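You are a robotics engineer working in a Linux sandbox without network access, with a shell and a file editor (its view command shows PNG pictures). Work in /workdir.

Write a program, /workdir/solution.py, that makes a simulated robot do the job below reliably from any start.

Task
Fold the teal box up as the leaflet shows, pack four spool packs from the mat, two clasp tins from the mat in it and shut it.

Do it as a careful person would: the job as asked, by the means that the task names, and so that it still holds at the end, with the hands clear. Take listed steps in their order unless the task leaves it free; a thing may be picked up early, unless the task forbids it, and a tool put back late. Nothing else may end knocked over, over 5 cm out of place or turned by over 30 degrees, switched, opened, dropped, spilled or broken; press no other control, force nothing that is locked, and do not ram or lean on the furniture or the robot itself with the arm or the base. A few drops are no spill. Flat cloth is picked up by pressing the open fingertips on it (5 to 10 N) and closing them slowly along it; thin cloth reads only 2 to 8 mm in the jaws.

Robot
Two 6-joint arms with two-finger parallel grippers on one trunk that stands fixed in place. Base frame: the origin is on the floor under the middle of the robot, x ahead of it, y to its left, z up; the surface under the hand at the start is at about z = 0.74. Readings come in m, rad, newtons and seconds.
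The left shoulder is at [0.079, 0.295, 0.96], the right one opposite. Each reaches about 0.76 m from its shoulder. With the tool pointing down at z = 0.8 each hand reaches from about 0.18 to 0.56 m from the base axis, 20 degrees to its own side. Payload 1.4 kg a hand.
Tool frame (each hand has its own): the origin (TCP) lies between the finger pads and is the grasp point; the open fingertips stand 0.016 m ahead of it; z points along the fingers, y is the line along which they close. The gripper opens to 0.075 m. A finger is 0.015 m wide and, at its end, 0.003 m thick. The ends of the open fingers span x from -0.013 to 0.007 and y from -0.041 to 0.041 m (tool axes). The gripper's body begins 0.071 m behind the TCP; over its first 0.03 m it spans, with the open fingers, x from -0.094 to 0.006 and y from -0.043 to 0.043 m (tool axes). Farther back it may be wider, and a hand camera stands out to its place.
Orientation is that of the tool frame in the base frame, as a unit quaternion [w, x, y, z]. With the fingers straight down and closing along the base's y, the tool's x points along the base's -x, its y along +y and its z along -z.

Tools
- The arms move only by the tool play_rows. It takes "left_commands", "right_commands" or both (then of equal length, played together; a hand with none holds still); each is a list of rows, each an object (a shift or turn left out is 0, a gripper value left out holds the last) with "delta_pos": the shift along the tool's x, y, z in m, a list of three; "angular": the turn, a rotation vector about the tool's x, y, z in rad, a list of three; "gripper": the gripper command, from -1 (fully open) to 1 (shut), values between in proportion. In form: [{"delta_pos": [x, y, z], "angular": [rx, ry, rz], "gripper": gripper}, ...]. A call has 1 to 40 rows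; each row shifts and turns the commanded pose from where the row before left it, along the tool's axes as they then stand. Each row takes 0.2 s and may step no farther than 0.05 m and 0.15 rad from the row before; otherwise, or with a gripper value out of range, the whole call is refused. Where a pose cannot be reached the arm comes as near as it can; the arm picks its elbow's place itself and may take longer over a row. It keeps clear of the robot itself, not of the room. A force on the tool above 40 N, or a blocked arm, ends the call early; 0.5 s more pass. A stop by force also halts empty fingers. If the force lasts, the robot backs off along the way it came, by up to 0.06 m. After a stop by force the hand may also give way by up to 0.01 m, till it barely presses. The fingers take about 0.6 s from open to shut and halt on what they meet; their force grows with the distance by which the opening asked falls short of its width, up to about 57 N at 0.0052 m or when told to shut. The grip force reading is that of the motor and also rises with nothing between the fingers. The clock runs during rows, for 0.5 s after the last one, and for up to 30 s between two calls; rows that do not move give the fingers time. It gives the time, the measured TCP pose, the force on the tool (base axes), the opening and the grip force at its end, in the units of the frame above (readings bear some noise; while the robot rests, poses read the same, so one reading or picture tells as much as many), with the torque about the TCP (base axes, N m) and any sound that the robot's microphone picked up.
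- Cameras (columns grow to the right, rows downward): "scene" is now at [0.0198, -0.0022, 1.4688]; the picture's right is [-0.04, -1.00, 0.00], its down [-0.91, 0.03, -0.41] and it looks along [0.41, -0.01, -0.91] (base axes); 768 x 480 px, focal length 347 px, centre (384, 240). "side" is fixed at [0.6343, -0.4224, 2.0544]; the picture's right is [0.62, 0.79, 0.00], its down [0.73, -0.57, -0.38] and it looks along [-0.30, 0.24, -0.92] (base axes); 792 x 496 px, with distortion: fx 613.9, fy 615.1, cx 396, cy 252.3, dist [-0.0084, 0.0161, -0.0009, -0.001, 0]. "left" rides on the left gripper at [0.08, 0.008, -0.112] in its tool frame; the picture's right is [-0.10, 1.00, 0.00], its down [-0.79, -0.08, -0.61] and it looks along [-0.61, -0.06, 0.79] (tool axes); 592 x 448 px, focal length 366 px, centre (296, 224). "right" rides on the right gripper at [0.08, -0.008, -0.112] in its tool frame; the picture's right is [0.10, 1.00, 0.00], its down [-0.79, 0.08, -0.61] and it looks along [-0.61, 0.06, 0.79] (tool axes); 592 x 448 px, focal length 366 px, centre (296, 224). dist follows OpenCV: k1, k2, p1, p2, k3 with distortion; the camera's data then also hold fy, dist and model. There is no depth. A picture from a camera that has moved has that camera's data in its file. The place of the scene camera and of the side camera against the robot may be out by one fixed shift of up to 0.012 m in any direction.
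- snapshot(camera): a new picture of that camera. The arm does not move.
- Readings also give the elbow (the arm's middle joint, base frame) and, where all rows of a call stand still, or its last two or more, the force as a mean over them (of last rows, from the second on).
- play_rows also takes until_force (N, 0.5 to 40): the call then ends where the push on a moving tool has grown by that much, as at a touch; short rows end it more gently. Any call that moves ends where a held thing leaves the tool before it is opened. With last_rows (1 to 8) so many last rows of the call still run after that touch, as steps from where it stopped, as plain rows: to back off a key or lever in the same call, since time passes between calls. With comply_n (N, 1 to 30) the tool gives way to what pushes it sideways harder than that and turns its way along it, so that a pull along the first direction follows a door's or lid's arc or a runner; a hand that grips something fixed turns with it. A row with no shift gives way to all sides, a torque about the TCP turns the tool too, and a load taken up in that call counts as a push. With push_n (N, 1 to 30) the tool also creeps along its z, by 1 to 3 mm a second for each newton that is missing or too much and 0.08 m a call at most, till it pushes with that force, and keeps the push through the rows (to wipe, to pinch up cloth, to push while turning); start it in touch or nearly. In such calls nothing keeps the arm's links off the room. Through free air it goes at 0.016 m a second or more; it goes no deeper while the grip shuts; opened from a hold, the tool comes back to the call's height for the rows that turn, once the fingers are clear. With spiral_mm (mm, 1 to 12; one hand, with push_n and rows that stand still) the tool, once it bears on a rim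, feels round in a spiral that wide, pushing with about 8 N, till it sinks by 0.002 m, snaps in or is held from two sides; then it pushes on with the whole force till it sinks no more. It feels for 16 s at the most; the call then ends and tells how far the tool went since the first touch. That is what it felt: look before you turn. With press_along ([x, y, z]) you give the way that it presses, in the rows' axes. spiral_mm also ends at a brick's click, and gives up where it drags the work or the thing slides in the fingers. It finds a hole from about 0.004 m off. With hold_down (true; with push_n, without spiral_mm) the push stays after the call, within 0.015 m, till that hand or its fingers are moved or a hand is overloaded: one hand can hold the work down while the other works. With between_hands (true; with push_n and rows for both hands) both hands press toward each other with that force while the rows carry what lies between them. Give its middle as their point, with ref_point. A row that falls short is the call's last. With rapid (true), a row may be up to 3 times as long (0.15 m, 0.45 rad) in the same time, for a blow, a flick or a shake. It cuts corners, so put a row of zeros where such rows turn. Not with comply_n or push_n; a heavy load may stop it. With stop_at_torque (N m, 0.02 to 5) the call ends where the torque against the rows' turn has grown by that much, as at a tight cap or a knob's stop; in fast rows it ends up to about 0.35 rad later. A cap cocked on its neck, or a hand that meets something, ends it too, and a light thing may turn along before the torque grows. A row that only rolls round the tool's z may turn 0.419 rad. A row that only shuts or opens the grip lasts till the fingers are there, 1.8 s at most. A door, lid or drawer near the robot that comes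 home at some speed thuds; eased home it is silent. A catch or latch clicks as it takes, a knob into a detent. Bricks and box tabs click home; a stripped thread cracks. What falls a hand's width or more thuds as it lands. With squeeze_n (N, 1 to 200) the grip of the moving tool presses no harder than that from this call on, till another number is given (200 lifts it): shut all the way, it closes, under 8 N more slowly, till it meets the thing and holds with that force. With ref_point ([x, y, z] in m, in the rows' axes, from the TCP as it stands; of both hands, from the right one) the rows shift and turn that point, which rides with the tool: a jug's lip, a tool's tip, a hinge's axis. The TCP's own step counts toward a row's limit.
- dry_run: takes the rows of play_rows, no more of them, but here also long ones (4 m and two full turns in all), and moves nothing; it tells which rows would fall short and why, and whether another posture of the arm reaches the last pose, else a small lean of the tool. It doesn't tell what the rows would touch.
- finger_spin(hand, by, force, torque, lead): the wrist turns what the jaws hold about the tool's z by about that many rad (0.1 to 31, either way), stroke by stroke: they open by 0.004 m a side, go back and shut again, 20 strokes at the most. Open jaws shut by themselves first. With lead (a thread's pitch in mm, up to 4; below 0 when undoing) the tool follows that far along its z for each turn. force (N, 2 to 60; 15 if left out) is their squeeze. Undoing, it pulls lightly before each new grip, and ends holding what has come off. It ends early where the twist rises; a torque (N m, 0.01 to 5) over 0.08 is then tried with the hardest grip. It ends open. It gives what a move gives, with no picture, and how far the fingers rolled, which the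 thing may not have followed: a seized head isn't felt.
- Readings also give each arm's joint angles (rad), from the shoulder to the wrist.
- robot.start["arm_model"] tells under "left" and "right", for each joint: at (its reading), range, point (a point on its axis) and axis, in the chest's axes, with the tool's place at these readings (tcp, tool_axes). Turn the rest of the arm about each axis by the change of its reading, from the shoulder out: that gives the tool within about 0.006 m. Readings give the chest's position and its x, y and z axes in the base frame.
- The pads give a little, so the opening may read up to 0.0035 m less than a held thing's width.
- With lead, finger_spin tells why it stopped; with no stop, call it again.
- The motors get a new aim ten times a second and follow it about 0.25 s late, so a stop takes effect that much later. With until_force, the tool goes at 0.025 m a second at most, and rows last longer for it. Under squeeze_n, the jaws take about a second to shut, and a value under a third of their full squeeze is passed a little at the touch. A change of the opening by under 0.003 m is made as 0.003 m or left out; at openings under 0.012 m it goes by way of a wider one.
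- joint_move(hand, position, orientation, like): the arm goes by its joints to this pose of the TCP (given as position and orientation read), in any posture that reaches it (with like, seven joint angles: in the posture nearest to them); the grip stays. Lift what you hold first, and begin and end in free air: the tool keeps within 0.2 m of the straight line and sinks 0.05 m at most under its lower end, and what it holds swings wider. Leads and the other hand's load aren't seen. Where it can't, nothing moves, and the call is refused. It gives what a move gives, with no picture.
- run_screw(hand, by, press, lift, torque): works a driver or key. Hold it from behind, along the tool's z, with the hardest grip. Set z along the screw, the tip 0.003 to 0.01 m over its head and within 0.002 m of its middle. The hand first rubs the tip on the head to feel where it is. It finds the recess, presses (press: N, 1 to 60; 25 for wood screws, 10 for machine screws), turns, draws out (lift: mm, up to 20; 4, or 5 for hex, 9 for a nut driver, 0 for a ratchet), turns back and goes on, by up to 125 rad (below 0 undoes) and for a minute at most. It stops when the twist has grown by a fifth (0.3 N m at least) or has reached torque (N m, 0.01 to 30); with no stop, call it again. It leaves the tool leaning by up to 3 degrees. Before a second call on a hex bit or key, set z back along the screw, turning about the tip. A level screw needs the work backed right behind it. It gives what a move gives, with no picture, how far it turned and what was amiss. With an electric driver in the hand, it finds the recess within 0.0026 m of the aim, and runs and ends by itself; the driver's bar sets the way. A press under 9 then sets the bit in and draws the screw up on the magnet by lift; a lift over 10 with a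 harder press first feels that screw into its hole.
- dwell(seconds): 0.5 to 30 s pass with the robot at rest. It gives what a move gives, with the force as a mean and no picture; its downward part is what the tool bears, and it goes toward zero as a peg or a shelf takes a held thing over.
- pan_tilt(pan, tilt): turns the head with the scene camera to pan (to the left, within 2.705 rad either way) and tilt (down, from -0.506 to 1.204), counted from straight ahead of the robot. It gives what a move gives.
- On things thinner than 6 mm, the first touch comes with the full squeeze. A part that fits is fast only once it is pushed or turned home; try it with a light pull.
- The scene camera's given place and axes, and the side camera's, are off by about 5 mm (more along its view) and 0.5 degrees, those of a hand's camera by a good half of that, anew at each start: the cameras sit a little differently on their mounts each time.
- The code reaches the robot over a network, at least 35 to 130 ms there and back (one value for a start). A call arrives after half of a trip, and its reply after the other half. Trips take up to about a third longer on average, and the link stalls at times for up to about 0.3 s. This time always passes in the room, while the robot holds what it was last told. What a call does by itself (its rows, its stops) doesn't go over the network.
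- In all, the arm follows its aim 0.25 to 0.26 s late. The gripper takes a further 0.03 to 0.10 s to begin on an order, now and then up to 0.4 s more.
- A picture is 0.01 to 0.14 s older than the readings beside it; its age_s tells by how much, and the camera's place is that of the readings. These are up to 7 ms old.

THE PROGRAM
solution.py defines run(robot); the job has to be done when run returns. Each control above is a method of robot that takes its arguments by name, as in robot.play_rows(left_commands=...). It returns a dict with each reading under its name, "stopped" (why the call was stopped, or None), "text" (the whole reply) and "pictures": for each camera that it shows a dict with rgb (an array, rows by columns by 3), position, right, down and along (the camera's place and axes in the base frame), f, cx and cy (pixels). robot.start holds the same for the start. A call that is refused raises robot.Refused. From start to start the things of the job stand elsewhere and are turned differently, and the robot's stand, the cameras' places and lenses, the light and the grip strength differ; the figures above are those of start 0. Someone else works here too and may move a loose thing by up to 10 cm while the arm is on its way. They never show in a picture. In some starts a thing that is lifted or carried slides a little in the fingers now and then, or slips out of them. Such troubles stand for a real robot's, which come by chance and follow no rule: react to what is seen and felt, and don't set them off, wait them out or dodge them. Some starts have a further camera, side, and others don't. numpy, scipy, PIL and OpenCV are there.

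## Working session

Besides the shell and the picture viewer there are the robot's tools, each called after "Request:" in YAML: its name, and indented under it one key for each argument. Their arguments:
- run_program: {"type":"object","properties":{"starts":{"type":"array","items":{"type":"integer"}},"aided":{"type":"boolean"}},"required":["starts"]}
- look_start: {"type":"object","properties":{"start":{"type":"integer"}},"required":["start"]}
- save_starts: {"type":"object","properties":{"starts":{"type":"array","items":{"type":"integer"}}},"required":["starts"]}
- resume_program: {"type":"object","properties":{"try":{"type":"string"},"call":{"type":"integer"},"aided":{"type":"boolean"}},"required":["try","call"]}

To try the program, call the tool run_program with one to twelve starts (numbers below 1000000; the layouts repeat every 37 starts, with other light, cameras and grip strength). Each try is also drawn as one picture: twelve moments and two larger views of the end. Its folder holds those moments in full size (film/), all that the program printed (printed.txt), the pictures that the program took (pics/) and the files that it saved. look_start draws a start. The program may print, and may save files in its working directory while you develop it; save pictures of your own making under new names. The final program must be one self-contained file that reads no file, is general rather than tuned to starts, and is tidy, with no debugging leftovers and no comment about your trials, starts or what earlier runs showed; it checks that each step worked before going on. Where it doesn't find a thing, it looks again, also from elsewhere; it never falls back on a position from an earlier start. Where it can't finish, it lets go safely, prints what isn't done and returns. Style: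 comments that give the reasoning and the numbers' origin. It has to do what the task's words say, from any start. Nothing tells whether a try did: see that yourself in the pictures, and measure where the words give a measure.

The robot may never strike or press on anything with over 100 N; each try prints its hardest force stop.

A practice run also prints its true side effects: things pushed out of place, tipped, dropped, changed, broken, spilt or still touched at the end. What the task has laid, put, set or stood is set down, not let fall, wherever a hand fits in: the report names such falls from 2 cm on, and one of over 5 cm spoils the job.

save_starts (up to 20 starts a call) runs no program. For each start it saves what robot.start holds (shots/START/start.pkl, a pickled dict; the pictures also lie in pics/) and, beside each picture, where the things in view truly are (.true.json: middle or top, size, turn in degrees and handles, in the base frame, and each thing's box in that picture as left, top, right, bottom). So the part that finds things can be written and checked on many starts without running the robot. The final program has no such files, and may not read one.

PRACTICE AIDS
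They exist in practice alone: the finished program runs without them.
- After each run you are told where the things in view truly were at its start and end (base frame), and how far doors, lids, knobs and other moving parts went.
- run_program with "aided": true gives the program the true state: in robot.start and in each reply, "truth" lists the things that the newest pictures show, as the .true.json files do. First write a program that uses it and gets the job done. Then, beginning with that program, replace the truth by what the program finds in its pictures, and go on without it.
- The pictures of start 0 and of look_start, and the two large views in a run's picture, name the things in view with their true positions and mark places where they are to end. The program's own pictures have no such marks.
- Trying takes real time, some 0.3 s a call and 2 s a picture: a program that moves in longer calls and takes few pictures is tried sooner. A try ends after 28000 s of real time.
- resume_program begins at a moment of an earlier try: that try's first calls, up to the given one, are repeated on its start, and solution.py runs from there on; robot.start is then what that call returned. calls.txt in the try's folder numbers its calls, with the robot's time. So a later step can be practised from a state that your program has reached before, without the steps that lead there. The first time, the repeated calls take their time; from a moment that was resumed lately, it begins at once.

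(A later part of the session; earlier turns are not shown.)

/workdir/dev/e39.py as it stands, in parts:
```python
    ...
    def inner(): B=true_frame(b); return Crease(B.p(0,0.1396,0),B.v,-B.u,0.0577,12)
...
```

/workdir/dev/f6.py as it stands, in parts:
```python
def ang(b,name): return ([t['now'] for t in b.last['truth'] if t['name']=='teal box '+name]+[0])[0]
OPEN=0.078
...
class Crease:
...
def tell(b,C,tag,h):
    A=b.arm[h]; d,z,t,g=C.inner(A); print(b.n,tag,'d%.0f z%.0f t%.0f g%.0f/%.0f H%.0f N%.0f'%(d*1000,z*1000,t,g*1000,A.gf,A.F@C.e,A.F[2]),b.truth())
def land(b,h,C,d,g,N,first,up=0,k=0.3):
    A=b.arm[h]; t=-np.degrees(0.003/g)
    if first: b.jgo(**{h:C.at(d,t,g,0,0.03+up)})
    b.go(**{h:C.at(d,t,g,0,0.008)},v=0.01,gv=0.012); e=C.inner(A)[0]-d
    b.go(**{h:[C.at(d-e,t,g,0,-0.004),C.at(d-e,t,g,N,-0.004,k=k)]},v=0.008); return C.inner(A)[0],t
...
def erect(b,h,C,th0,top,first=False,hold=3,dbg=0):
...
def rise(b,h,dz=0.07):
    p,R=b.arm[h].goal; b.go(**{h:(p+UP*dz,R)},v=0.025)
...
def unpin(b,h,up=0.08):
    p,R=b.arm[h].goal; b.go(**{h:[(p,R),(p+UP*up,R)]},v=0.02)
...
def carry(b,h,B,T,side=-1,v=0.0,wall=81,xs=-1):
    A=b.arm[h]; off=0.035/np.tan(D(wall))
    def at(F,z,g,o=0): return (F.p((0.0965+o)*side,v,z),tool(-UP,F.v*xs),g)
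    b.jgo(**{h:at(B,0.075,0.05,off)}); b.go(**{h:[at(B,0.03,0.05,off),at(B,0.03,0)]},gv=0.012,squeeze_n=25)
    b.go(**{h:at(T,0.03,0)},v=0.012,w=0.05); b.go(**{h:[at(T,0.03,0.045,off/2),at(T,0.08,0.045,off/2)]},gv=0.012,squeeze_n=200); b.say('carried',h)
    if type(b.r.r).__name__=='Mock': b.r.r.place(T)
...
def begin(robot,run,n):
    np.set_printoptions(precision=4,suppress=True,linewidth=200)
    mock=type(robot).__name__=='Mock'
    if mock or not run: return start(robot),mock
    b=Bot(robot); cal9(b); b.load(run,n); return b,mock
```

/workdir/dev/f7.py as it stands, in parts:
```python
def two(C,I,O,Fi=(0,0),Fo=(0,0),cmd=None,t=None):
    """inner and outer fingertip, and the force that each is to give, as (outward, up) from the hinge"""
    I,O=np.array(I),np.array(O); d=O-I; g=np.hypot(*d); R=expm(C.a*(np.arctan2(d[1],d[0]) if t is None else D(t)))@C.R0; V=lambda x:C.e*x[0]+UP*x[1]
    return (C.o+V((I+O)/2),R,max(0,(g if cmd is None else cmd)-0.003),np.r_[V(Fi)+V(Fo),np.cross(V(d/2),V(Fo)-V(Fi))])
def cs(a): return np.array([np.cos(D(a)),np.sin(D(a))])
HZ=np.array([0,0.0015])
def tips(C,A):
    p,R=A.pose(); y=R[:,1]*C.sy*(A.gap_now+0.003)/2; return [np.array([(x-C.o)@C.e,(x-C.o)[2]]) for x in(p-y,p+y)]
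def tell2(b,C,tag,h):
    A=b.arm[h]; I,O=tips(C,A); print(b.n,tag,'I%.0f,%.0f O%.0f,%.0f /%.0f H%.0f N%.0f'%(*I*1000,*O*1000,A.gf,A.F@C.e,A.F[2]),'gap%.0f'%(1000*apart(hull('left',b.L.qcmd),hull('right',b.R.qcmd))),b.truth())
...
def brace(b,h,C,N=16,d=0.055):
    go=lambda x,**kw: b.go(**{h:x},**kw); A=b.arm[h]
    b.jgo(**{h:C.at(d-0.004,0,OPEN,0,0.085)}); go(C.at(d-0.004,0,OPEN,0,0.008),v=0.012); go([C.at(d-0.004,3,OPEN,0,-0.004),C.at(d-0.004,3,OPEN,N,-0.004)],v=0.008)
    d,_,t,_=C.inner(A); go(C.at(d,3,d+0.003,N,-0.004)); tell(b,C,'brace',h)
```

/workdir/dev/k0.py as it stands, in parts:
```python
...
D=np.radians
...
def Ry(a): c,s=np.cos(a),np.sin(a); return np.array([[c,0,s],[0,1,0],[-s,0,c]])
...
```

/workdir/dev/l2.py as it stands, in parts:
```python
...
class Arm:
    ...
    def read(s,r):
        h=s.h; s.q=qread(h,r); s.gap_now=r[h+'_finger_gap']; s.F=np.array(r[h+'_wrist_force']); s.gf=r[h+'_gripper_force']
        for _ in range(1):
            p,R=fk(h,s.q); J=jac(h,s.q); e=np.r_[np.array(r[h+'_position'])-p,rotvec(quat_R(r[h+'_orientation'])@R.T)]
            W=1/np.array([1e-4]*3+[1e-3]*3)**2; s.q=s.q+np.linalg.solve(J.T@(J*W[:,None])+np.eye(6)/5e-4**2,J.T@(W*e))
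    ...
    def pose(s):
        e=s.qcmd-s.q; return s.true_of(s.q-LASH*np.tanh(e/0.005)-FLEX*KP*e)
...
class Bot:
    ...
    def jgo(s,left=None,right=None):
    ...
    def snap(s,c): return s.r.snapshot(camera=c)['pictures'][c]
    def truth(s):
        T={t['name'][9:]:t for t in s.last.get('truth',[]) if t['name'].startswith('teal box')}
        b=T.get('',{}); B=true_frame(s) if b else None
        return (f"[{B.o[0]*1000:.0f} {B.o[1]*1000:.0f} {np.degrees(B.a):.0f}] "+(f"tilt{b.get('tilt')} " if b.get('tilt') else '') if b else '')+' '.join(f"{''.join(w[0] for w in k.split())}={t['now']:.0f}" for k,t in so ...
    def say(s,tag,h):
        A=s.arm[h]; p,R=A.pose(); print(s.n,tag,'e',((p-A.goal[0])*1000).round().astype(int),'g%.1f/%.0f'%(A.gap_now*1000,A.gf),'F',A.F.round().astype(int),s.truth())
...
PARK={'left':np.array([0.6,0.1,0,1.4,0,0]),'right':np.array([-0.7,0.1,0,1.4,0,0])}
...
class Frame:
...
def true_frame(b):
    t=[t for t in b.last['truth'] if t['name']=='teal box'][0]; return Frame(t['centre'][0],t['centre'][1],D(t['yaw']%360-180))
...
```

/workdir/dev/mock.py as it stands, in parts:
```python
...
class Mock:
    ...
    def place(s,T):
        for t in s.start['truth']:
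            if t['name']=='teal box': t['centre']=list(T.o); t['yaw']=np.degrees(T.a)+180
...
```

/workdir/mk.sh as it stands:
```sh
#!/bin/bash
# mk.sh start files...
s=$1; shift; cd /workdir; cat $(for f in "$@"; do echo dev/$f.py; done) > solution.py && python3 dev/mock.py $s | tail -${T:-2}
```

```bash
cd /workdir; head -24 runs/080_start9/printed.txt
```

```text
244 carried e [-1 -1  1] g45.3/0 F [ 0 -1 -4] [391 -150 5] lbe=89 lfe=88 rbe=89 rfe=89 rs=81
249 shut d8 z6 t-2 g71/9 H10 N17 [388 -147 5] lfe=88 ls=88 rfe=68 rs=81
250  crack d1 z6 t18 g64/6 H6 N12 [389 -147 5] iw=11 lfe=88 ls=88 rfe=71 rs=81 wt=12
251 down I60,12 O62,10 /40 H3 N4 gap140 [389 -147 5] iw=11 lfe=88 ls=88 rfe=71 rs=81 wt=12
252 under I45,13 O47,11 /41 H5 N-8 gap99 [384 -152 3] iw=11 lfe=88 ls=88 rfe=71 rs=81 wt=12
253 take I33,27 O35,25 /40 H4 N-8 gap46 [380 -157 1] iw=14 lfe=88 ls=88 rfe=72 rs=81 wt=24
253  pin d4 z6 t9 g77/0 H-4 N20 [380 -157 1] iw=14 lfe=88 ls=88 rfe=72 rs=81 wt=24
254 sweep50 I21,36 O23,34 /41 H4 N-7 gap33 [377 -159 0] iw=14 lfe=88 ls=88 rfe=72 rs=81 wt=36
255 sweep70 I9,43 O10,41 /40 H4 N-6 gap21 [375 -160 -1] iw=14 lfe=88 ls=88 rfe=72 rs=81 wt=51
256 sweep90 I-4,45 O-2,43 /41 H8 N1 gap12 [375 -160 -1] iw=14 lfe=88 ls=88 rfe=72 rs=81 wt=66
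257 sweep104 I-14,46 O-12,44 /41 H8 N4 gap7 [375 -160 -1] iw=14 lfe=88 ls=88 rfe=72 rs=81 wt=78
259 off I97,101 O99,99 /41 H-2 N-6 gap59 [375 -161 -1] lfe=88 ls=88 rfe=72 rs=81 wt=44
264 brace d45 z4 t4 g49/0 H4 N22 [375 -159 -1] lbe=89 rbe=89 rfe=72 rs=90 wt=43
266 grip I72,27 O75,23 /33 H4 N4 gap196 [376 -159 -1] lfe=88 rbe=89 rfe=72 rs=90 wt=44
267 hoist I43,70 O48,69 /32 H9 N-3 gap115 [375 -159 -1] fw=43 iw=-2 lfe=88 rbe=89 rfe=85 rs=89 wt=36
268   off I55,110 O97,94 /0 H-1 N-5 gap188 [375 -159 -1] fw=19 lfe=88 rbe=89 rfe=85 rs=89 wt=44
270 under I-14,66 O37,7 /0 H5 N4 gap139 [375 -159 -1] fw=21 lfe=88 rbe=89 rfe=85 rs=89 wt=43
271 raise I-32,77 O22,21 /0 H11 N-0 gap82 [375 -159 -1] fw=47 lfe=88 rbe=89 rfe=86 rs=89 wt=43
272 tuck-30 (-28,74 3,37) dz0.0 I-15,62 O17,27 /4 H6 N4 gap96 [376 -161 -1] fw=60 iw=-3 lfe=88 rbe=89 rfe=87 rs=89 wt=27
273 tuck-15 (-32,65 3,30) dz1.4 I-21,54 O15,21 /2 H10 N3 gap100 [376 -161 -1] fw=56 lfe=88 rbe=89 rfe=87 rs=89 wt=34
274 tuck0 (-35,56 2,27) dz2.0 I-25,45 O14,17 /1 H7 N2 gap117 [376 -161 -1] fw=51 lfe=88 rbe=89 rfe=87 rs=89 wt=43
275 tuck15 (-36,47 2,25) dz2.0 I-17,28 O23,8 /0 H8 N4 gap116 [376 -161 -1] fw=45 iw=3 lfe=88 rbe=89 rfe=86 rs=89 wt=56
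   ! 276 stopped in row 3 (left hand): the held thing left the tool; the commanded pose is now the measured one
277 tuck30 (-35,39 2,23) dz2.0 I-10,18 O27,7 /10 H5 N4 gap95 [376 -161 -1] fw=44 iw=4 lfe=88 rbe=89 rfe=86 rs=89 wt=64
```

View /workdir/runs/080_start9/film.png

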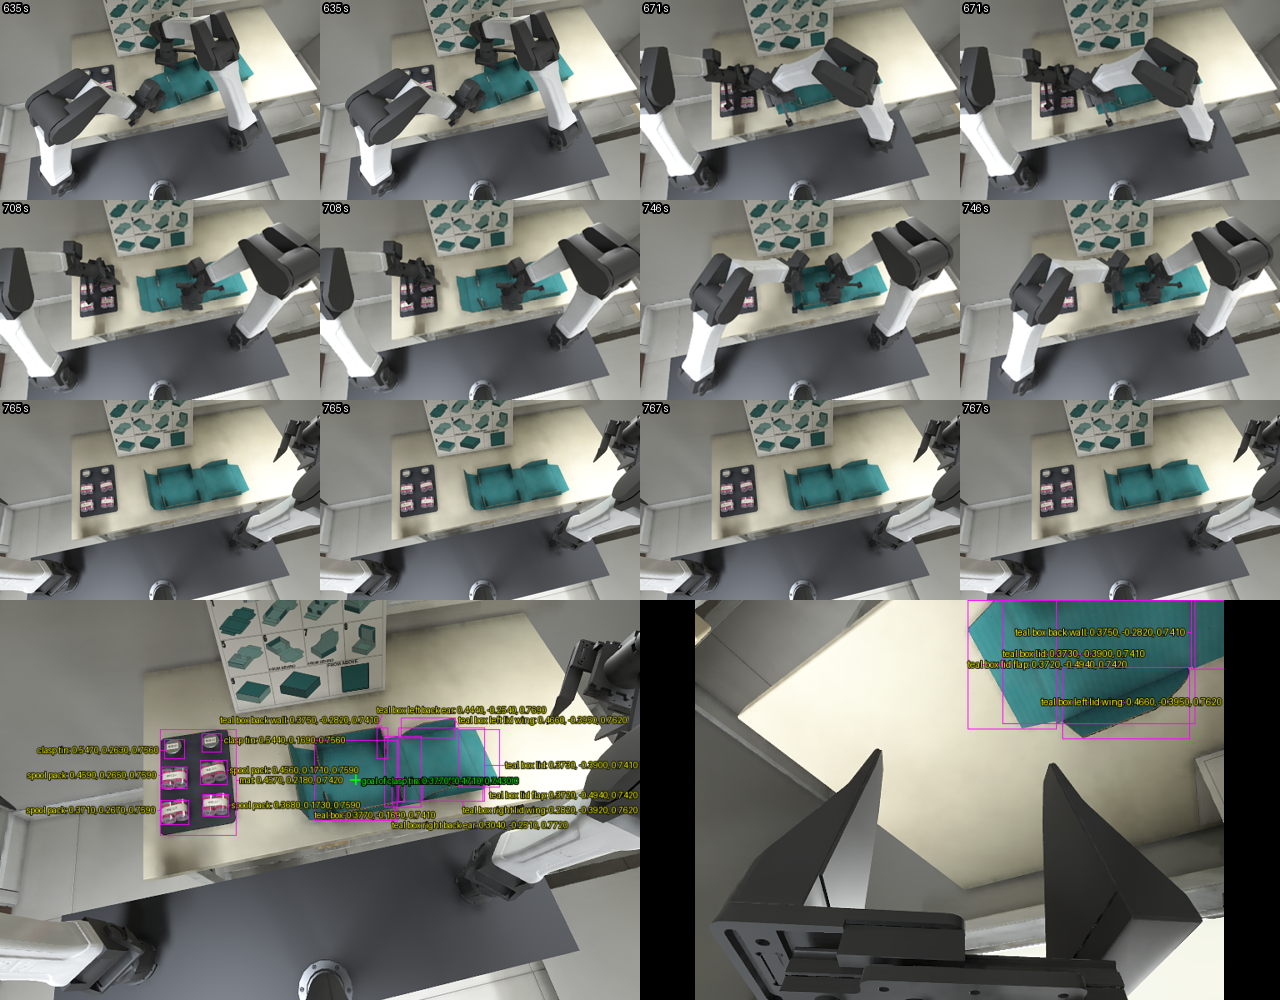

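```bash
cd /workdir
cat > dev/f9.py <<'EOF'
def handover(b,CR,CL,top=62,N=17,S=12,H=3,T=-50,M=0.26,G=0.04):
    go=lambda x,**kw: b.go(right=x,**kw); z=-0.004; C=CR; g0=OPEN
    at=lambda O,F=(0,0):two(CL,O-G*cs(T),np.array(O),Fo=F)
    def under(th,k=1):
        O=HZ+0.0577*cs(th)+0.0015*cs(th-90)-0.013*cs(max(th,90+T)); return at(O,k*M/0.055*cs(th+90))
    b.jgo(left=at(np.array([0.12,0.07]))); b.jgo(right=C.at(0.01,0,g0,0,0.08))
    d,t0=land(b,'right',C,g0-C.L-0.007,g0,N,False); cmd=C.L+0.003
    go([C.at(d,t0,g0,N,z,k=0.3,cmd=cmd,H=H)]*3,gv=0.005,squeeze_n=S); tell(b,C,'shut','right')
    d,_,_,g=C.inner(b.R); go([C.at(d,t,g,N,z,cmd=cmd,H=H) for t in np.arange(t0+1,17,1.5)],gv=1,squeeze_n=S); tell(b,C,' crack','right')
    b.go(left=[at(np.array([0.075,0.02])),at(np.array([0.066,0.006]))]); tell2(b,CL,'down','left')
    b.go(left=[at(np.array([0.052,0.006])),under(20,0),under(24,0.7)],v=0.008); tell2(b,CL,'under','left')
    b.go(left=under(32),v=0.008); tell2(b,CL,'lift','left')
    d,_,t,g=C.inner(b.R); b.go(right=C.at(d+0.004,8,OPEN,N,z),squeeze_n=200,v=0.008); tell2(b,CL,'take','left'); tell(b,C,' pin','right')
    for a in(46,top):
        b.go(left=[under(x) for x in np.linspace(a-10,a,3)]); tell2(b,CL,'sweep%d'%a,'left')
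    b.go(left=[under(top)]*15); b.go(left=[under(45,0.5),under(25,0),at(np.array([0.075,0.012])),at(np.array([0.12,0.10]))]); tell2(b,CL,'off','left')
    d=C.inner(b.R)[0]; go([C.at(d,0,OPEN,0,0.002),C.at(d,0,OPEN,0,0.05)])
def hoist(b,h,C,iw,top=60,M=0.22):
    go=lambda x,**kw: b.go(**{h:x},**kw)
    def at(th,t,r,g,k=0):
        c=HZ+0.0531*cs(th); m=c+r*cs(90+t); return two(C,m-cs(t)*g/2,m+cs(t)*g/2,*[k*M/0.106*cs(th+90)]*2)
    t0=iw-90; r=0.032; b.jgo(**{h:at(0,t0,0.095,0.045)}); go([at(0,t0,r,0.045),at(0,t0,r,0.003),at(0,t0,r,0.003)],gv=0.01,squeeze_n=30); tell2(b,C,'grip',h)
    W=[at(th,t0+th*0.45,r,0.003,1) for th in np.linspace(0,top,10)]; go(W+[W[-1]]*8); tell2(b,C,'hoist',h)
    t1=t0+top*0.45; go([at(top*0.45,t1,r,0.003),at(top*0.45,t1,r,0.045),at(top*0.45,t1,0.085,0.045)],gv=0.012,squeeze_n=200); tell2(b,C,'  off',h)
def unbrace(b,h,C):
    d=C.inner(b.arm[h])[0]; R=C.R0@Ry(D(-8)); p=C.at(d,0,OPEN,0,0.004)[0]; b.go(**{h:[C.at(d,0,OPEN,0,-0.002),(p,R,OPEN),(p+UP*0.07-R[:,2]*[1,1,0]*0.03,R,OPEN),(p+UP*0.08-R[:,2]*[1,1,0]*0.15,R,OPEN)]},gv=0.012); b.say('unbraced',h)
def tuck(b,h,C,th0,M=0.2,T=-50):
    A=b.arm[h]; go=lambda x,**kw: b.go(**{h:x},**kw); dF=np.zeros(2)
    far=lambda O,F=(0,0):two(C,O-OPEN*cs(T),O,Fo=F)
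    tip=lambda th:HZ+0.0531*cs(th)+0.0015*cs(th-90)-0.012*cs(max(th,90+T))
    O=tip(th0)-[0,0.008]; O[1]=max(0.006,O[1])
    b.jgo(**{h:far(O+[0.06,0.09])}); go([far(O+[0.05,0.03]),far(O+[0.03,0]),far(O)]); tell2(b,C,'under',h)
    for a0,a1 in((th0,50),(50,70),(70,86)):
        go([far(tip(th),M/0.045*cs(th+90)+dF) for th in np.linspace(a0,a1,4)[1:]]); tell2(b,C,'raise (%.0f,%.0f) %s'%(*tip(a1)*1000,dF.round(1)),h)
        dF=np.clip(dF+150*(tip(a1)-tips(C,A)[1]),-3,3)
    dz=dF[1]
    for be,FW,f in((-15,87,0),(0,88,3),(15,89,6),(30,90,7),(45,90,7),(60,90,7),(75,90,7)):
        top=HZ+0.0531*cs(FW)-0.0067*cs(min(be,5)); I=top-np.interp(be,(0,56),(0.030,0.034))*cs(be)+0.0015*cs(90+be); t=np.interp(be,(-25,0,30,60,90),(T,-36,-24,-12,-3))
        n=cs(FW-90); O=I+cs(t)*((HZ-I)@n+0.0015)/(cs(t)@n); Fi=f*cs(be-90); Fo=max(0,(M-(I[0]*Fi[1]-I[1]*Fi[0]))/max(0.03,O[1]))
        W=two(C,I,O,Fi,-Fo*n*np.interp(be,(0,55),(1,0.7))+[0,dz]); go(W,gv=0.007); tell2(b,C,'tuck%d (%.0f,%.0f %.0f,%.0f) dz%.1f'%(be,*I*1000,*O*1000,dz),h)
        dz=np.clip(dz+150*(O-tips(C,A)[1])[1],-6,3)
    p,R=A.pose(); go([(p,R,W[2],-UP*3)]*2); tell2(b,C,'ease',h)
    W=two(C,(-0.010,0.019),(0.001,0.019),cmd=0.003); go([W[:3]+(-UP*3,)]*5,squeeze_n=200); tell2(b,C,'squeeze',h); b.snap(h)
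    p,R=W[:2]; go([(p,R,0.075),(p+UP*0.08,R,0.075)],gv=0.008); tell2(b,C,'off',h); b.snap(h)
EOF
cat > dev/e40.py <<'EOF'
def run(robot):
    b,mock=begin(robot,'070',237); h='right'; A=b.R
    if mock: b.r.r.place(Frame(0.400,-0.223,D(9)))
    else: unpin(b,'left')
    b.jgo(left=PARK['left'])
    tot=lambda: ang(b,'inner wall')+ang(b,'wall top')
    b.jgo(right=(b.R.goal[0]+UP*0.02,b.R.goal[1]))
    carry(b,'right',true_frame(b),Frame(0.39,-0.15,D(5)),wall=81); B=true_frame(b)
    handover(b,Crease(B.p(-0.02,0.1396,0),B.v,-B.u,0.0577,20),Crease(B.p(0.025,0.1396,0),B.v,-B.u,0.0577,0)); a=tot(); b.jgo(left=PARK['left']); B=true_frame(b)
    erect(b,h,Crease(B.p(0,0.1396,0),B.v,-B.u,0.0577,12),a or 22,42,first=True); rise(b,h,0.03); a=tot(); B=true_frame(b)
    C=Crease(B.p(-0.0965,-0.035,0),-B.u,-B.v,0.053,24); brace(b,'right',C)
    def front(): B=true_frame(b); return Crease(B.p(0,0.0865,0),B.v,-B.u,0.0598,20)
    hoist(b,'left',front(),a or 70)
    tuck(b,'left',front(),ang(b,'front wall') or 25)
    unbrace(b,'right',C); b.jgo(right=PARK['right'],left=PARK['left']); b.snap('scene'); b.jgo(right=PARK['right']); print(b.n,b.truth())
EOF
T=40 ./mk.sh 9 k0 l2 f6 f7 f8 f9 e40
```

```text
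10 carried e [0 1 0] g45.0/0 F [0 0 0] [400 -223 9] 
15 shut d5 z-1 t-2 g61/0 H-0 N0 [390 -150 5] 
16  crack d5 z-0 t17 g61/0 H-0 N0 [390 -150 5] 
17 down I39,36 O65,6 /0 H1 N0 gap57 [390 -150 5] 
18 under I17,46 O43,15 /0 H1 N0 gap41 [390 -150 5] 
19 lift I13,53 O39,22 /0 H1 N0 gap39 [390 -150 5] 
20 take I13,53 O39,22 /0 H1 N0 gap33 [390 -150 5] 
20  pin d9 z-1 t8 g78/0 H-0 N0 [390 -150 5] 
21 sweep46 I6,63 O31,33 /0 H1 N0 gap27 [390 -150 5] 
22 sweep62 I-4,71 O21,40 /0 H1 N0 gap17 [390 -150 5] 
24 off I95,131 O121,100 /0 H1 N0 gap72 [390 -150 5] 
30  erect d2 z33 t-2 g3/0 H-0 N0 [390 -150 5] 
31  top d25 z26 t42 g3/0 H-0 N0 [390 -150 5] 
32    off d21 z84 t-0 g43/0 H-0 N0 [390 -150 5] 
37 brace d51 z-1 t3 g54/0 H1 N0 [390 -150 5] 
39 grip I62,32 O65,31 /0 H1 N0 gap157 [390 -150 5] 
40 hoist I21,79 O24,79 /0 H1 N0 gap22 [390 -150 5] 
41   off I14,107 O59,113 /0 H1 N0 gap44 [390 -150 5] 
43 under I-11,66 O39,6 /0 H1 N0 gap132 [390 -150 5] 
44 raise (28,32) [0. 0.] I-23,92 O27,32 /0 H1 N0 gap110 [390 -150 5] 
45 raise (15,40) [ 0.1 -0. ] I-35,99 O15,40 /0 H1 N0 gap97 [390 -150 5] 
46 raise (4,42) [ 0.2 -0. ] I-46,102 O4,42 /0 H1 N0 gap87 [390 -150 5] 
47 tuck-15 (-32,65 3,31) dz0.1 I-33,65 O2,30 /0 H1 N0 gap102 [390 -150 5] 
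48 tuck0 (-35,56 2,29) dz0.1 I-35,56 O2,29 /0 H1 N0 gap102 [390 -150 5] 
49 tuck15 (-36,47 2,25) dz0.2 I-37,47 O1,25 /0 H1 N0 gap101 [390 -150 5] 
50 tuck30 (-35,39 2,23) dz0.2 I-36,39 O1,23 /0 H1 N0 gap86 [390 -150 5] 
51 tuck45 (-31,32 1,21) dz0.3 I-32,31 O1,21 /0 H1 N0 gap69 [390 -150 5] 
52 tuck60 (-25,25 2,20) dz0.3 I-25,25 O1,19 /0 H1 N0 gap52 [390 -150 5] 
53 tuck75 (-17,22 2,19) dz0.4 I-17,21 O1,19 /0 H1 N0 gap42 [390 -150 5] 
54 ease I-18,21 O1,19 /0 H1 N0 gap41 [390 -150 5] 
55 squeeze I-6,19 O-3,19 /0 H1 N0 gap23 [390 -150 5] 
57 off I-44,99 O34,99 /0 H1 N0 gap27 [390 -150 5] 
59 unbraced e [ 0 -1  0] g75.0/0 F [0 0 0] [390 -150 5] 
62 [390 -150 5] 
calls 57
```

```bash
cd /workdir; sed -i 's/T=-50,M=0.26,G=0.04/T=-50,M=0.26,G=0.025/; s/t0+th\*0.45,r/t0+th*0.3,r/; s/t1=t0+top\*0.45; go/t1=t0+top*0.3; go/' dev/f9.py; sed -i 's/B.p(0.025,0.1396,0)/B.p(0.035,0.1396,0)/' dev/e40.py; T=40 ./mk.sh 9 k0 l2 f6 f7 f8 f9 e40 | grep -E "sweep|hoist|calls"
```

```text
21 sweep46 I15,52 O31,33 /0 H1 N0 gap38 [390 -150 5] 
22 sweep62 I5,59 O21,40 /0 H1 N0 gap28 [390 -150 5] 
40 hoist I26,79 O29,79 /0 H1 N0 gap58 [390 -150 5] 
calls 57
```

Request:
resume_program:
  try: "070_start9"
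  call: 237
  aided: true

```text
start 9: the program crashed; ended at 688 s after 17 calls; force stops 0; side effects: order box front is still touched; order box inner is still touched; picture: runs/081_start9/film.png
truly, at the start (base frame, m): teal box middle [0.397, -0.143, 0.741], turned -173.0 degrees; spool pack middle [0.456, 0.171, 0.759], turned -85.0 degrees; teal box inside top [0.397, -0.145, 0.743], turned -173.0 degrees; spool pack middle [0.368, 0.173, 0.759], turned -96.0 degrees; spool pack middle [0.371, 0.267, 0.759], turned -87.0 degrees; spool pack middle [0.459, 0.265, 0.759], turned -93.0 degrees; clasp tin middle [0.544, 0.169, 0.756], turned -91.0 degrees; clasp tin middle [0.547, 0.263, 0.756], turned -91.0 degrees; teal box right front ear middle [0.262, -0.046, 0.741], turned to -0.0 degrees (shut 90.0, open 0.0); teal box wall top middle [0.38, -0.001, 0.741], turned to -0.0 degrees (shut 90.0, open 0.0); teal box front wall middle [0.384, -0.03, 0.741], turned to -0.0 degrees (shut 90.0, open 0.0); teal box inner wall middle [0.377, 0.028, 0.741], turned to -0.0 degrees (shut 90.0, open 0.0); teal box right side middle [0.275, -0.157, 0.741], turned to 0.0 degrees (shut 90.0, open 0.0); mat middle [0.457, 0.218, 0.742], turned -91.0 degrees; teal box right back ear middle [0.288, -0.269, 0.741], turned to 0.0 degrees (shut 90.0, open 0.0); teal box left front ear middle [0.506, -0.017, 0.741], turned to -0.0 degrees (shut 90.0, open 0.0)
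truly, at the end (base frame, m): teal box middle [0.387, -0.15, 0.742], turned -176.0 degrees; spool pack middle [0.456, 0.171, 0.759], turned -85.0 degrees; teal box inside top [0.387, -0.152, 0.743], turned -176.0 degrees; spool pack middle [0.368, 0.173, 0.759], turned -96.0 degrees; spool pack middle [0.371, 0.267, 0.759], turned -87.0 degrees; spool pack middle [0.459, 0.265, 0.759], turned -93.0 degrees; clasp tin middle [0.544, 0.169, 0.756], turned -91.0 degrees; clasp tin middle [0.547, 0.263, 0.756], turned -91.0 degrees; teal box inner wall middle [0.376, 0.017, 0.759], turned to 13.8 degrees (shut 90.0, open 0.0); teal box wall top middle [0.378, -0.008, 0.743], turned to 21.7 degrees (shut 90.0, open 0.0); teal box front wall middle [0.38, -0.037, 0.741], turned to -0.1 degrees (shut 90.0, open 0.0); teal box right front ear middle [0.31, -0.071, 0.772], turned to 89.0 degrees (shut 90.0, open 0.0); teal box left front ear middle [0.45, -0.061, 0.769], turned to 87.8 degrees (shut 90.0, open 0.0); teal box right side middle [0.287, -0.157, 0.768], turned to 81.3 degrees (shut 90.0, open 0.0); teal box left side middle [0.485, -0.144, 0.768], turned to 87.5 degrees (shut 90.0, open 0.0); mat middle [0.457, 0.218, 0.742], turned -91.0 degrees
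truly, parts that move: teal box right front ear turns from 90 (shut) to 0 (open) degrees: -0 at the start, -0 to 89.1 on the way, 89 at the end; teal box wall top turns from 90 (shut) to 0 (open) degrees: -0 at the start, -0.3 to 21.7 on the way, 21.7 at the end; teal box front wall turns from 90 (shut) to 0 (open) degrees: -0 at the start, -0.1 to 0.1 on the way, -0.1 at the end; teal box inner wall turns from 90 (shut) to 0 (open) degrees: -0 at the start, -0 to 13.8 on the way, 13.8 at the end; teal box right side turns from 90 (shut) to 0 (open) degrees: 0 at the start, 0 to 89.7 on the way, 81.3 at the end; teal box right back ear turns from 90 (shut) to 0 (open) degrees: 0 at the start, 0 to 89.5 on the way, 89.4 at the end; teal box left front ear turns from 90 (shut) to 0 (open) degrees: -0 at the start, -0 to 87.9 on the way, 87.8 at the end; teal box left side turns from 90 (shut) to 0 (open) degrees: 87.7 at the start, 87.5 to 87.7 on the way, 87.5 at the end
244 carried e [-2 -1  1] g45.3/0 F [ 0 -1 -4] [390 -149 5] lbe=89 lfe=88 rbe=89 rfe=89 rs=81
249 shut d9 z7 t-2 g70/11 H5 N16 [390 -147 5] lfe=88 ls=88 rfe=89 rs=81
250  crack d3 z6 t18 g62/6 H6 N11 [390 -147 5] iw=12 lfe=88 ls=88 rfe=89 rs=81 wt=12
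251 down I47,27 O62,8 /0 H2 N5 gap117 [390 -147 5] iw=12 lfe=88 ls=88 rfe=89 rs=81 wt=12
252 under I28,29 O44,10 /2 H3 N-9 gap73 [389 -147 5] iw=12 lfe=88 ls=88 rfe=89 rs=81 wt=12
253 lift I25,31 O41,12 /2 H4 N-11 gap56 [388 -149 4] iw=12 lfe=88 ls=88 rfe=89 rs=81 wt=13
   ! 254 [('right hand out o', 'row 3 (row 3: the arm would meet the other arm; short by 0.016 m and 0.017 rad)')]
Traceback (most recent call last):
  File "solution.py", line 479, in run
    handover(b,Crease(B.p(-0.02,0.1396,0),B.v,-B.u,0.0577,20),Crease(B.p(0.035,0.1396,0),B.v,-B.u,0.0577,0)); a=tot(); b.jgo(left=PARK['left']); B=true_frame(b)
    ~~~~~~~~^^^^^^^^^^^^^^^^^^^^^^^^^^^^^^^^^^^^^^^^^^^^^^^^^^^^^^^^^^^^^^^^^^^^^^^^^^^^^^^^^^^^^^^^^^^^^^^^
  File "solution.py", line 439, in handover
    d,_,t,g=C.inner(b.R); b.go(right=C.at(d+0.004,8,OPEN,N,z),squeeze_n=200,v=0.008); tell2(b,CL,'take','left'); tell(b,C,' pin','right')
                          ~~~~^^^^^^^^^^^^^^^^^^^^^^^^^^^^^^^^^^^^^^^^^^^^^^^^^^^^^^
  File "solution.py", line 134, in go
    return s.play({h:x+[x[-1]] for h,x in Q.items()},**kw)
           ~~~~~~^^^^^^^^^^^^^^^^^^^^^^^^^^^^^^^^^^^^^^^^^
  File "solution.py", line 118, in play
    raise RuntimeError('stopped')
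RuntimeError: stopped
```

```bash
cd /workdir; python3 - <<'EOF'
s=open('dev/f9.py').read()
a=s.index("    b.go(left=under(32),v=0.008)"); e=s.index("    b.go(left=[under(top)]*15)")
s=s[:a]+"""    d,_,t,g=C.inner(b.R); b.go(right=C.at(d+0.003,17,g+0.007,N,z,H=1),left=under(30),squeeze_n=200,v=0.008,gv=1); tell2(b,CL,'take','left'); tell(b,C,' pin','right')
    for a in(46,top):
        b.go(left=[under(x,1.2) for x in np.linspace(a-10,a,3)]); tell2(b,CL,'sweep%d'%a,'left')
"""+s[e:]
s=s.replace("b.go(left=[under(top)]*15)","b.go(left=[under(top,1.2)]*15)")
open('dev/f9.py','w').write(s)
EOF
sed -i 's/B.p(0.035,0.1396,0)/B.p(0.045,0.1396,0)/' dev/e40.py; sed -i 's/B.v,-B.u,0.0577,0))/B.v,-B.u,0.0595,0))/' dev/e40.py; T=40 ./mk.sh 9 k0 l2 f6 f7 f8 f9 e40 | grep -E "take|sweep|hoist|calls"
```

```text
19 take I24,40 O40,21 /0 H1 N0 gap58 [390 -150 5] 
20 sweep46 I15,52 O31,33 /0 H1 N0 gap54 [390 -150 5] 
21 sweep62 I5,59 O21,40 /0 H1 N0 gap49 [390 -150 5] 
39 hoist I26,79 O29,79 /0 H1 N0 gap58 [390 -150 5] 
calls 56
```

Request:
resume_program:
  try: "081_start9"
  call: 237
  aided: true

```text
start 9: the program crashed; ended at 690 s after 18 calls; force stops 0; side effects: order box front is still touched; order box inner is still touched; picture: runs/082_start9/film.png
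truly, at the start (base frame, m): teal box middle [0.397, -0.143, 0.741], turned -173.0 degrees; spool pack middle [0.456, 0.171, 0.759], turned -85.0 degrees; teal box inside top [0.397, -0.145, 0.743], turned -173.0 degrees; spool pack middle [0.368, 0.173, 0.759], turned -96.0 degrees; spool pack middle [0.371, 0.267, 0.759], turned -87.0 degrees; spool pack middle [0.459, 0.265, 0.759], turned -93.0 degrees; clasp tin middle [0.544, 0.169, 0.756], turned -91.0 degrees; clasp tin middle [0.547, 0.263, 0.756], turned -91.0 degrees; teal box right front ear middle [0.262, -0.046, 0.741], turned to -0.0 degrees (shut 90.0, open 0.0); teal box wall top middle [0.38, -0.001, 0.741], turned to -0.0 degrees (shut 90.0, open 0.0); teal box front wall middle [0.384, -0.03, 0.741], turned to -0.0 degrees (shut 90.0, open 0.0); teal box inner wall middle [0.377, 0.028, 0.741], turned to -0.0 degrees (shut 90.0, open 0.0); teal box right side middle [0.275, -0.157, 0.741], turned to 0.0 degrees (shut 90.0, open 0.0); mat middle [0.457, 0.218, 0.742], turned -91.0 degrees; teal box right back ear middle [0.288, -0.269, 0.741], turned to 0.0 degrees (shut 90.0, open 0.0); teal box left front ear middle [0.506, -0.017, 0.741], turned to -0.0 degrees (shut 90.0, open 0.0)
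truly, at the end (base frame, m): teal box middle [0.389, -0.149, 0.742], turned -175.0 degrees; spool pack middle [0.456, 0.171, 0.759], turned -85.0 degrees; teal box inside top [0.389, -0.151, 0.743], turned -175.0 degrees; spool pack middle [0.368, 0.173, 0.759], turned -96.0 degrees; spool pack middle [0.371, 0.267, 0.759], turned -87.0 degrees; spool pack middle [0.459, 0.265, 0.759], turned -93.0 degrees; clasp tin middle [0.544, 0.169, 0.756], turned -91.0 degrees; clasp tin middle [0.547, 0.263, 0.756], turned -91.0 degrees; teal box inner wall middle [0.376, 0.006, 0.77], turned to 13.7 degrees (shut 90.0, open 0.0); teal box wall top middle [0.377, -0.008, 0.744], turned to 50.8 degrees (shut 90.0, open 0.0); teal box front wall middle [0.379, -0.036, 0.741], turned to -0.1 degrees (shut 90.0, open 0.0); teal box left front ear middle [0.45, -0.059, 0.769], turned to 87.7 degrees (shut 90.0, open 0.0); teal box right front ear middle [0.31, -0.072, 0.772], turned to 89.0 degrees (shut 90.0, open 0.0); teal box left side middle [0.486, -0.141, 0.768], turned to 87.5 degrees (shut 90.0, open 0.0); teal box right side middle [0.289, -0.157, 0.768], turned to 81.3 degrees (shut 90.0, open 0.0); mat middle [0.457, 0.218, 0.742], turned -91.0 degrees
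truly, parts that move: teal box right front ear turns from 90 (shut) to 0 (open) degrees: -0 at the start, -0 to 89.1 on the way, 89 at the end; teal box wall top turns from 90 (shut) to 0 (open) degrees: -0 at the start, -0.3 to 50.8 on the way, 50.8 at the end; teal box front wall turns from 90 (shut) to 0 (open) degrees: -0 at the start, -0.1 to 0.1 on the way, -0.1 at the end; teal box inner wall turns from 90 (shut) to 0 (open) degrees: -0 at the start, -0 to 14 on the way, 13.7 at the end; teal box right side turns from 90 (shut) to 0 (open) degrees: 0 at the start, 0 to 89.7 on the way, 81.3 at the end; teal box right back ear turns from 90 (shut) to 0 (open) degrees: 0 at the start, 0 to 89.5 on the way, 89.4 at the end; teal box left front ear turns from 90 (shut) to 0 (open) degrees: -0 at the start, -0 to 87.9 on the way, 87.7 at the end; teal box left side turns from 90 (shut) to 0 (open) degrees: 87.7 at the start, 87.5 to 87.7 on the way, 87.5 at the end
244 carried e [-2 -1  1] g45.3/0 F [ 0 -1 -4] [390 -149 5] lbe=89 lfe=88 rbe=89 rfe=89 rs=81
249 shut d10 z6 t-2 g70/11 H5 N18 [389 -146 5] lfe=88 ls=88 rfe=89 rs=81
250  crack d3 z6 t18 g62/4 H5 N10 [389 -148 5] iw=11 lfe=88 ls=88 rfe=89 rs=81 wt=12
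251 down I46,28 O62,8 /0 H4 N4 gap121 [389 -148 5] iw=11 lfe=88 ls=88 rfe=89 rs=81 wt=12
252 under I28,30 O45,11 /2 H3 N-7 gap76 [389 -148 5] iw=11 lfe=88 ls=88 rfe=89 rs=81 wt=12
253 take I23,40 O40,21 /2 H3 N-7 gap50 [389 -149 5] iw=14 lfe=88 ls=88 rfe=89 rs=81 wt=20
253  pin d4 z6 t18 g68/0 H-4 N18 [389 -149 5] iw=14 lfe=88 ls=88 rfe=89 rs=81 wt=20
254 sweep46 I11,53 O27,34 /2 H4 N-8 gap32 [389 -149 5] iw=14 lfe=88 ls=88 rfe=89 rs=81 wt=41
   ! 255 [('left hand out of', 'row 3 (row 3: the arm would meet the other arm; short by 0.003 m and 0.0 rad)')]
Traceback (most recent call last):
  File "solution.py", line 478, in run
    handover(b,Crease(B.p(-0.02,0.1396,0),B.v,-B.u,0.0577,20),Crease(B.p(0.045,0.1396,0),B.v,-B.u,0.0595,0)); a=tot(); b.jgo(left=PARK['left']); B=true_frame(b)
    ~~~~~~~~^^^^^^^^^^^^^^^^^^^^^^^^^^^^^^^^^^^^^^^^^^^^^^^^^^^^^^^^^^^^^^^^^^^^^^^^^^^^^^^^^^^^^^^^^^^^^^^^
  File "solution.py", line 440, in handover
    b.go(left=[under(x,1.2) for x in np.linspace(a-10,a,3)]); tell2(b,CL,'sweep%d'%a,'left')
    ~~~~^^^^^^^^^^^^^^^^^^^^^^^^^^^^^^^^^^^^^^^^^^^^^^^^^^^^
  File "solution.py", line 134, in go
    return s.play({h:x+[x[-1]] for h,x in Q.items()},**kw)
           ~~~~~~^^^^^^^^^^^^^^^^^^^^^^^^^^^^^^^^^^^^^^^^^
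  File "solution.py", line 118, in play
    raise RuntimeError('stopped')
RuntimeError: stopped
```

```bash
cd /workdir
python3 - <<'EOF'
s=open('/workdir/dev/f9.py').read()
s=s.replace("top=62,N=17","top=56,N=17").replace("for a in(46,top):","for a in(43,top):").replace("under(x,1.2)","under(x,1.1)").replace("under(top,1.2)","under(top,1.1)")
s+='''
def over(b,h,C,a0,T=-50,r=0.044):
    A=b.arm[h]; go=lambda x,**kw: b.go(**{h:x},**kw); dF=np.zeros(2)
    at=lambda O,F=(0,0),g=0.003:two(C,O-g*cs(T),np.array(O),Fo=F)
    def tip(fw,al): return HZ+0.0531*cs(fw)+0.0577*cs(fw+al)+0.004*cs(fw+al-90)-(0.0577-r)*cs(max(fw+al,90+T))
    O=np.array([tip(0,a0)[0],0.006]); b.jgo(**{h:at(O+[0.06,0.08],g=0.025)}); go([at(O+[0.04,0.01],g=0.025),at(O+[0.025,0],g=0.025),at(O,g=0.025)]); tell2(b,C,'under',h)
    fw0,al0=0,a0
    for fw,al,f in((15,a0+18,4),(40,a0+20,3.5),(65,a0+20,3.5),(88,a0+20,3.5),(90,60,5),(90,80,6),(90,97,6),(90,108,6.5)):
        go([at(tip(x,y),f*cs(x+y+90)+dF,0.025 if x<30 else 0.003) for x,y in zip(np.linspace(fw0,fw,4)[1:],np.linspace(al0,al,4)[1:])],gv=0.01); fw0,al0=fw,al
        tell2(b,C,'over (%.0f,%.0f) %s'%(*tip(fw,al)*1000,dF.round(1)),h); dF=np.clip(dF+120*(tip(fw,al)-tips(C,A)[1]),-2,2)
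    go([at(tip(fw,al),f*cs(fw+al+90)+dF)]*15); tell2(b,C,'held',h)
    go([at(tip(88,70),3*cs(250)),at(tip(70,60),2*cs(220)),at(tip(50,52)),at(tip(50,52)+[0.04,0.03])]); tell2(b,C,'off',h)
'''
s=s.replace("for a0,a1 in((th0,50),(50,70),(70,86)):","for a0,a1 in((th0,70),(70,86)):")
s=s.replace("for be,FW,f in((-15,87,0)","for be,FW,f in((-30,87,0),(-15,87,1)")
open('/workdir/dev/f9.py','w').write(s)
EOF
cat > dev/e40.py <<'EOF'
def run(robot):
    b,mock=begin(robot,'070',237); h='right'; A=b.R
    if mock: b.r.r.place(Frame(0.400,-0.223,D(9)))
    else: unpin(b,'left')
    b.jgo(left=PARK['left'])
    tot=lambda: ang(b,'inner wall')+ang(b,'wall top')
    b.jgo(right=(b.R.goal[0]+UP*0.02,b.R.goal[1]))
    carry(b,'right',true_frame(b),Frame(0.39,-0.15,D(5)),wall=81); B=true_frame(b)
    handover(b,Crease(B.p(-0.02,0.1396,0),B.v,-B.u,0.0577,20),Crease(B.p(0.052,0.1396,0),B.v,-B.u,0.0606,0)); a=tot(); rise(b,h,0.04); B=true_frame(b)
    C=Crease(B.p(-0.0965,-0.035,0),-B.u,-B.v,0.053,24); brace(b,'right',C)
    def front(u=0): B=true_frame(b); return Crease(B.p(u,0.0865,0),B.v,-B.u,0.0598,20)
    over(b,'left',front(-0.02),a or 22)
    tuck(b,'left',front(),ang(b,'front wall') or 50)
    unbrace(b,'right',C); b.jgo(right=PARK['right'],left=PARK['left']); b.snap('scene'); b.jgo(right=PARK['right']); print(b.n,b.truth())
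EOF
T=45 ./mk.sh 9 k0 l2 f6 f7 f8 f9 e40
```

```text
10 carried e [0 1 0] g45.0/0 F [0 0 0] [400 -223 9] 
15 shut d5 z-1 t-2 g61/0 H-0 N0 [390 -150 5] 
16  crack d5 z-0 t17 g61/0 H-0 N0 [390 -150 5] 
17 down I49,25 O65,6 /0 H1 N0 gap78 [390 -150 5] 
18 under I26,34 O42,15 /0 H1 N0 gap65 [390 -150 5] 
19 take I24,40 O40,21 /0 H1 N0 gap64 [390 -150 5] 
19  pin d9 z-0 t17 g68/0 H-0 N0 [390 -150 5] 
20 sweep43 I17,50 O33,31 /0 H1 N0 gap61 [390 -150 5] 
21 sweep56 I9,57 O25,38 /0 H1 N0 gap57 [390 -150 5] 
23 off I105,119 O121,100 /0 H1 N0 gap114 [390 -150 5] 
29 brace d51 z-1 t3 g54/0 H1 N0 [390 -150 5] 
31 under I81,25 O97,6 /0 H1 N0 gap203 [390 -150 5] 
32 over (80,49) [0. 0.] I63,68 O79,49 /0 H1 N0 gap170 [390 -150 5] 
33 over (51,79) [0.1 0. ] I48,81 O50,79 /0 H1 N0 gap143 [390 -150 5] 
34 over (13,93) [0.2 0. ] I11,95 O13,92 /0 H1 N0 gap104 [390 -150 5] 
35 over (-23,91) [0.2 0.1] I-26,93 O-24,90 /0 H1 N0 gap70 [390 -150 5] 
36 over (-36,80) [0.3 0.1] I-39,82 O-37,80 /0 H1 N0 gap62 [390 -150 5] 
37 over (-43,66) [0.4 0.1] I-45,68 O-43,66 /0 H1 N0 gap63 [390 -150 5] 
38 over (-44,53) [0.5 0.1] I-47,55 O-45,53 /0 H1 N0 gap69 [390 -150 5] 
39 over (-43,45) [0.6 0.2] I-45,47 O-43,45 /0 H1 N0 gap76 [390 -150 5] 
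40 held I-45,47 O-43,45 /0 H1 N0 gap76 [390 -150 5] 
41 off I68,118 O70,116 /0 H1 N0 gap159 [390 -150 5] 
43 under I-23,83 O27,24 /0 H1 N0 gap114 [390 -150 5] 
44 raise (15,40) [0. 0.] I-35,99 O15,40 /0 H1 N0 gap97 [390 -150 5] 
45 raise (4,42) [0.1 0. ] I-46,102 O4,42 /0 H1 N0 gap87 [390 -150 5] 
46 tuck-30 (-28,74 3,37) dz0.1 I-27,74 O4,37 /0 H1 N0 gap103 [390 -150 5] 
47 tuck-15 (-32,65 3,31) dz0.1 I-33,65 O2,31 /0 H1 N0 gap102 [390 -150 5] 
48 tuck0 (-35,56 2,29) dz0.1 I-35,56 O2,29 /0 H1 N0 gap102 [390 -150 5] 
49 tuck15 (-36,47 2,25) dz0.2 I-37,47 O1,25 /0 H1 N0 gap101 [390 -150 5] 
50 tuck30 (-35,39 2,23) dz0.2 I-36,39 O1,23 /0 H1 N0 gap86 [390 -150 5] 
51 tuck45 (-31,32 1,21) dz0.3 I-32,31 O1,21 /0 H1 N0 gap69 [390 -150 5] 
52 tuck60 (-25,25 2,20) dz0.3 I-25,25 O1,19 /0 H1 N0 gap52 [390 -150 5] 
53 tuck75 (-17,22 2,19) dz0.4 I-17,21 O1,19 /0 H1 N0 gap42 [390 -150 5] 
54 ease I-18,21 O1,19 /0 H1 N0 gap41 [390 -150 5] 
55 squeeze I-6,19 O-3,19 /0 H1 N0 gap23 [390 -150 5] 
57 off I-44,99 O34,99 /0 H1 N0 gap27 [390 -150 5] 
59 unbraced e [ 0 -1  0] g75.0/0 F [0 0 0] [390 -150 5] 
62 [390 -150 5] 
calls 57
```

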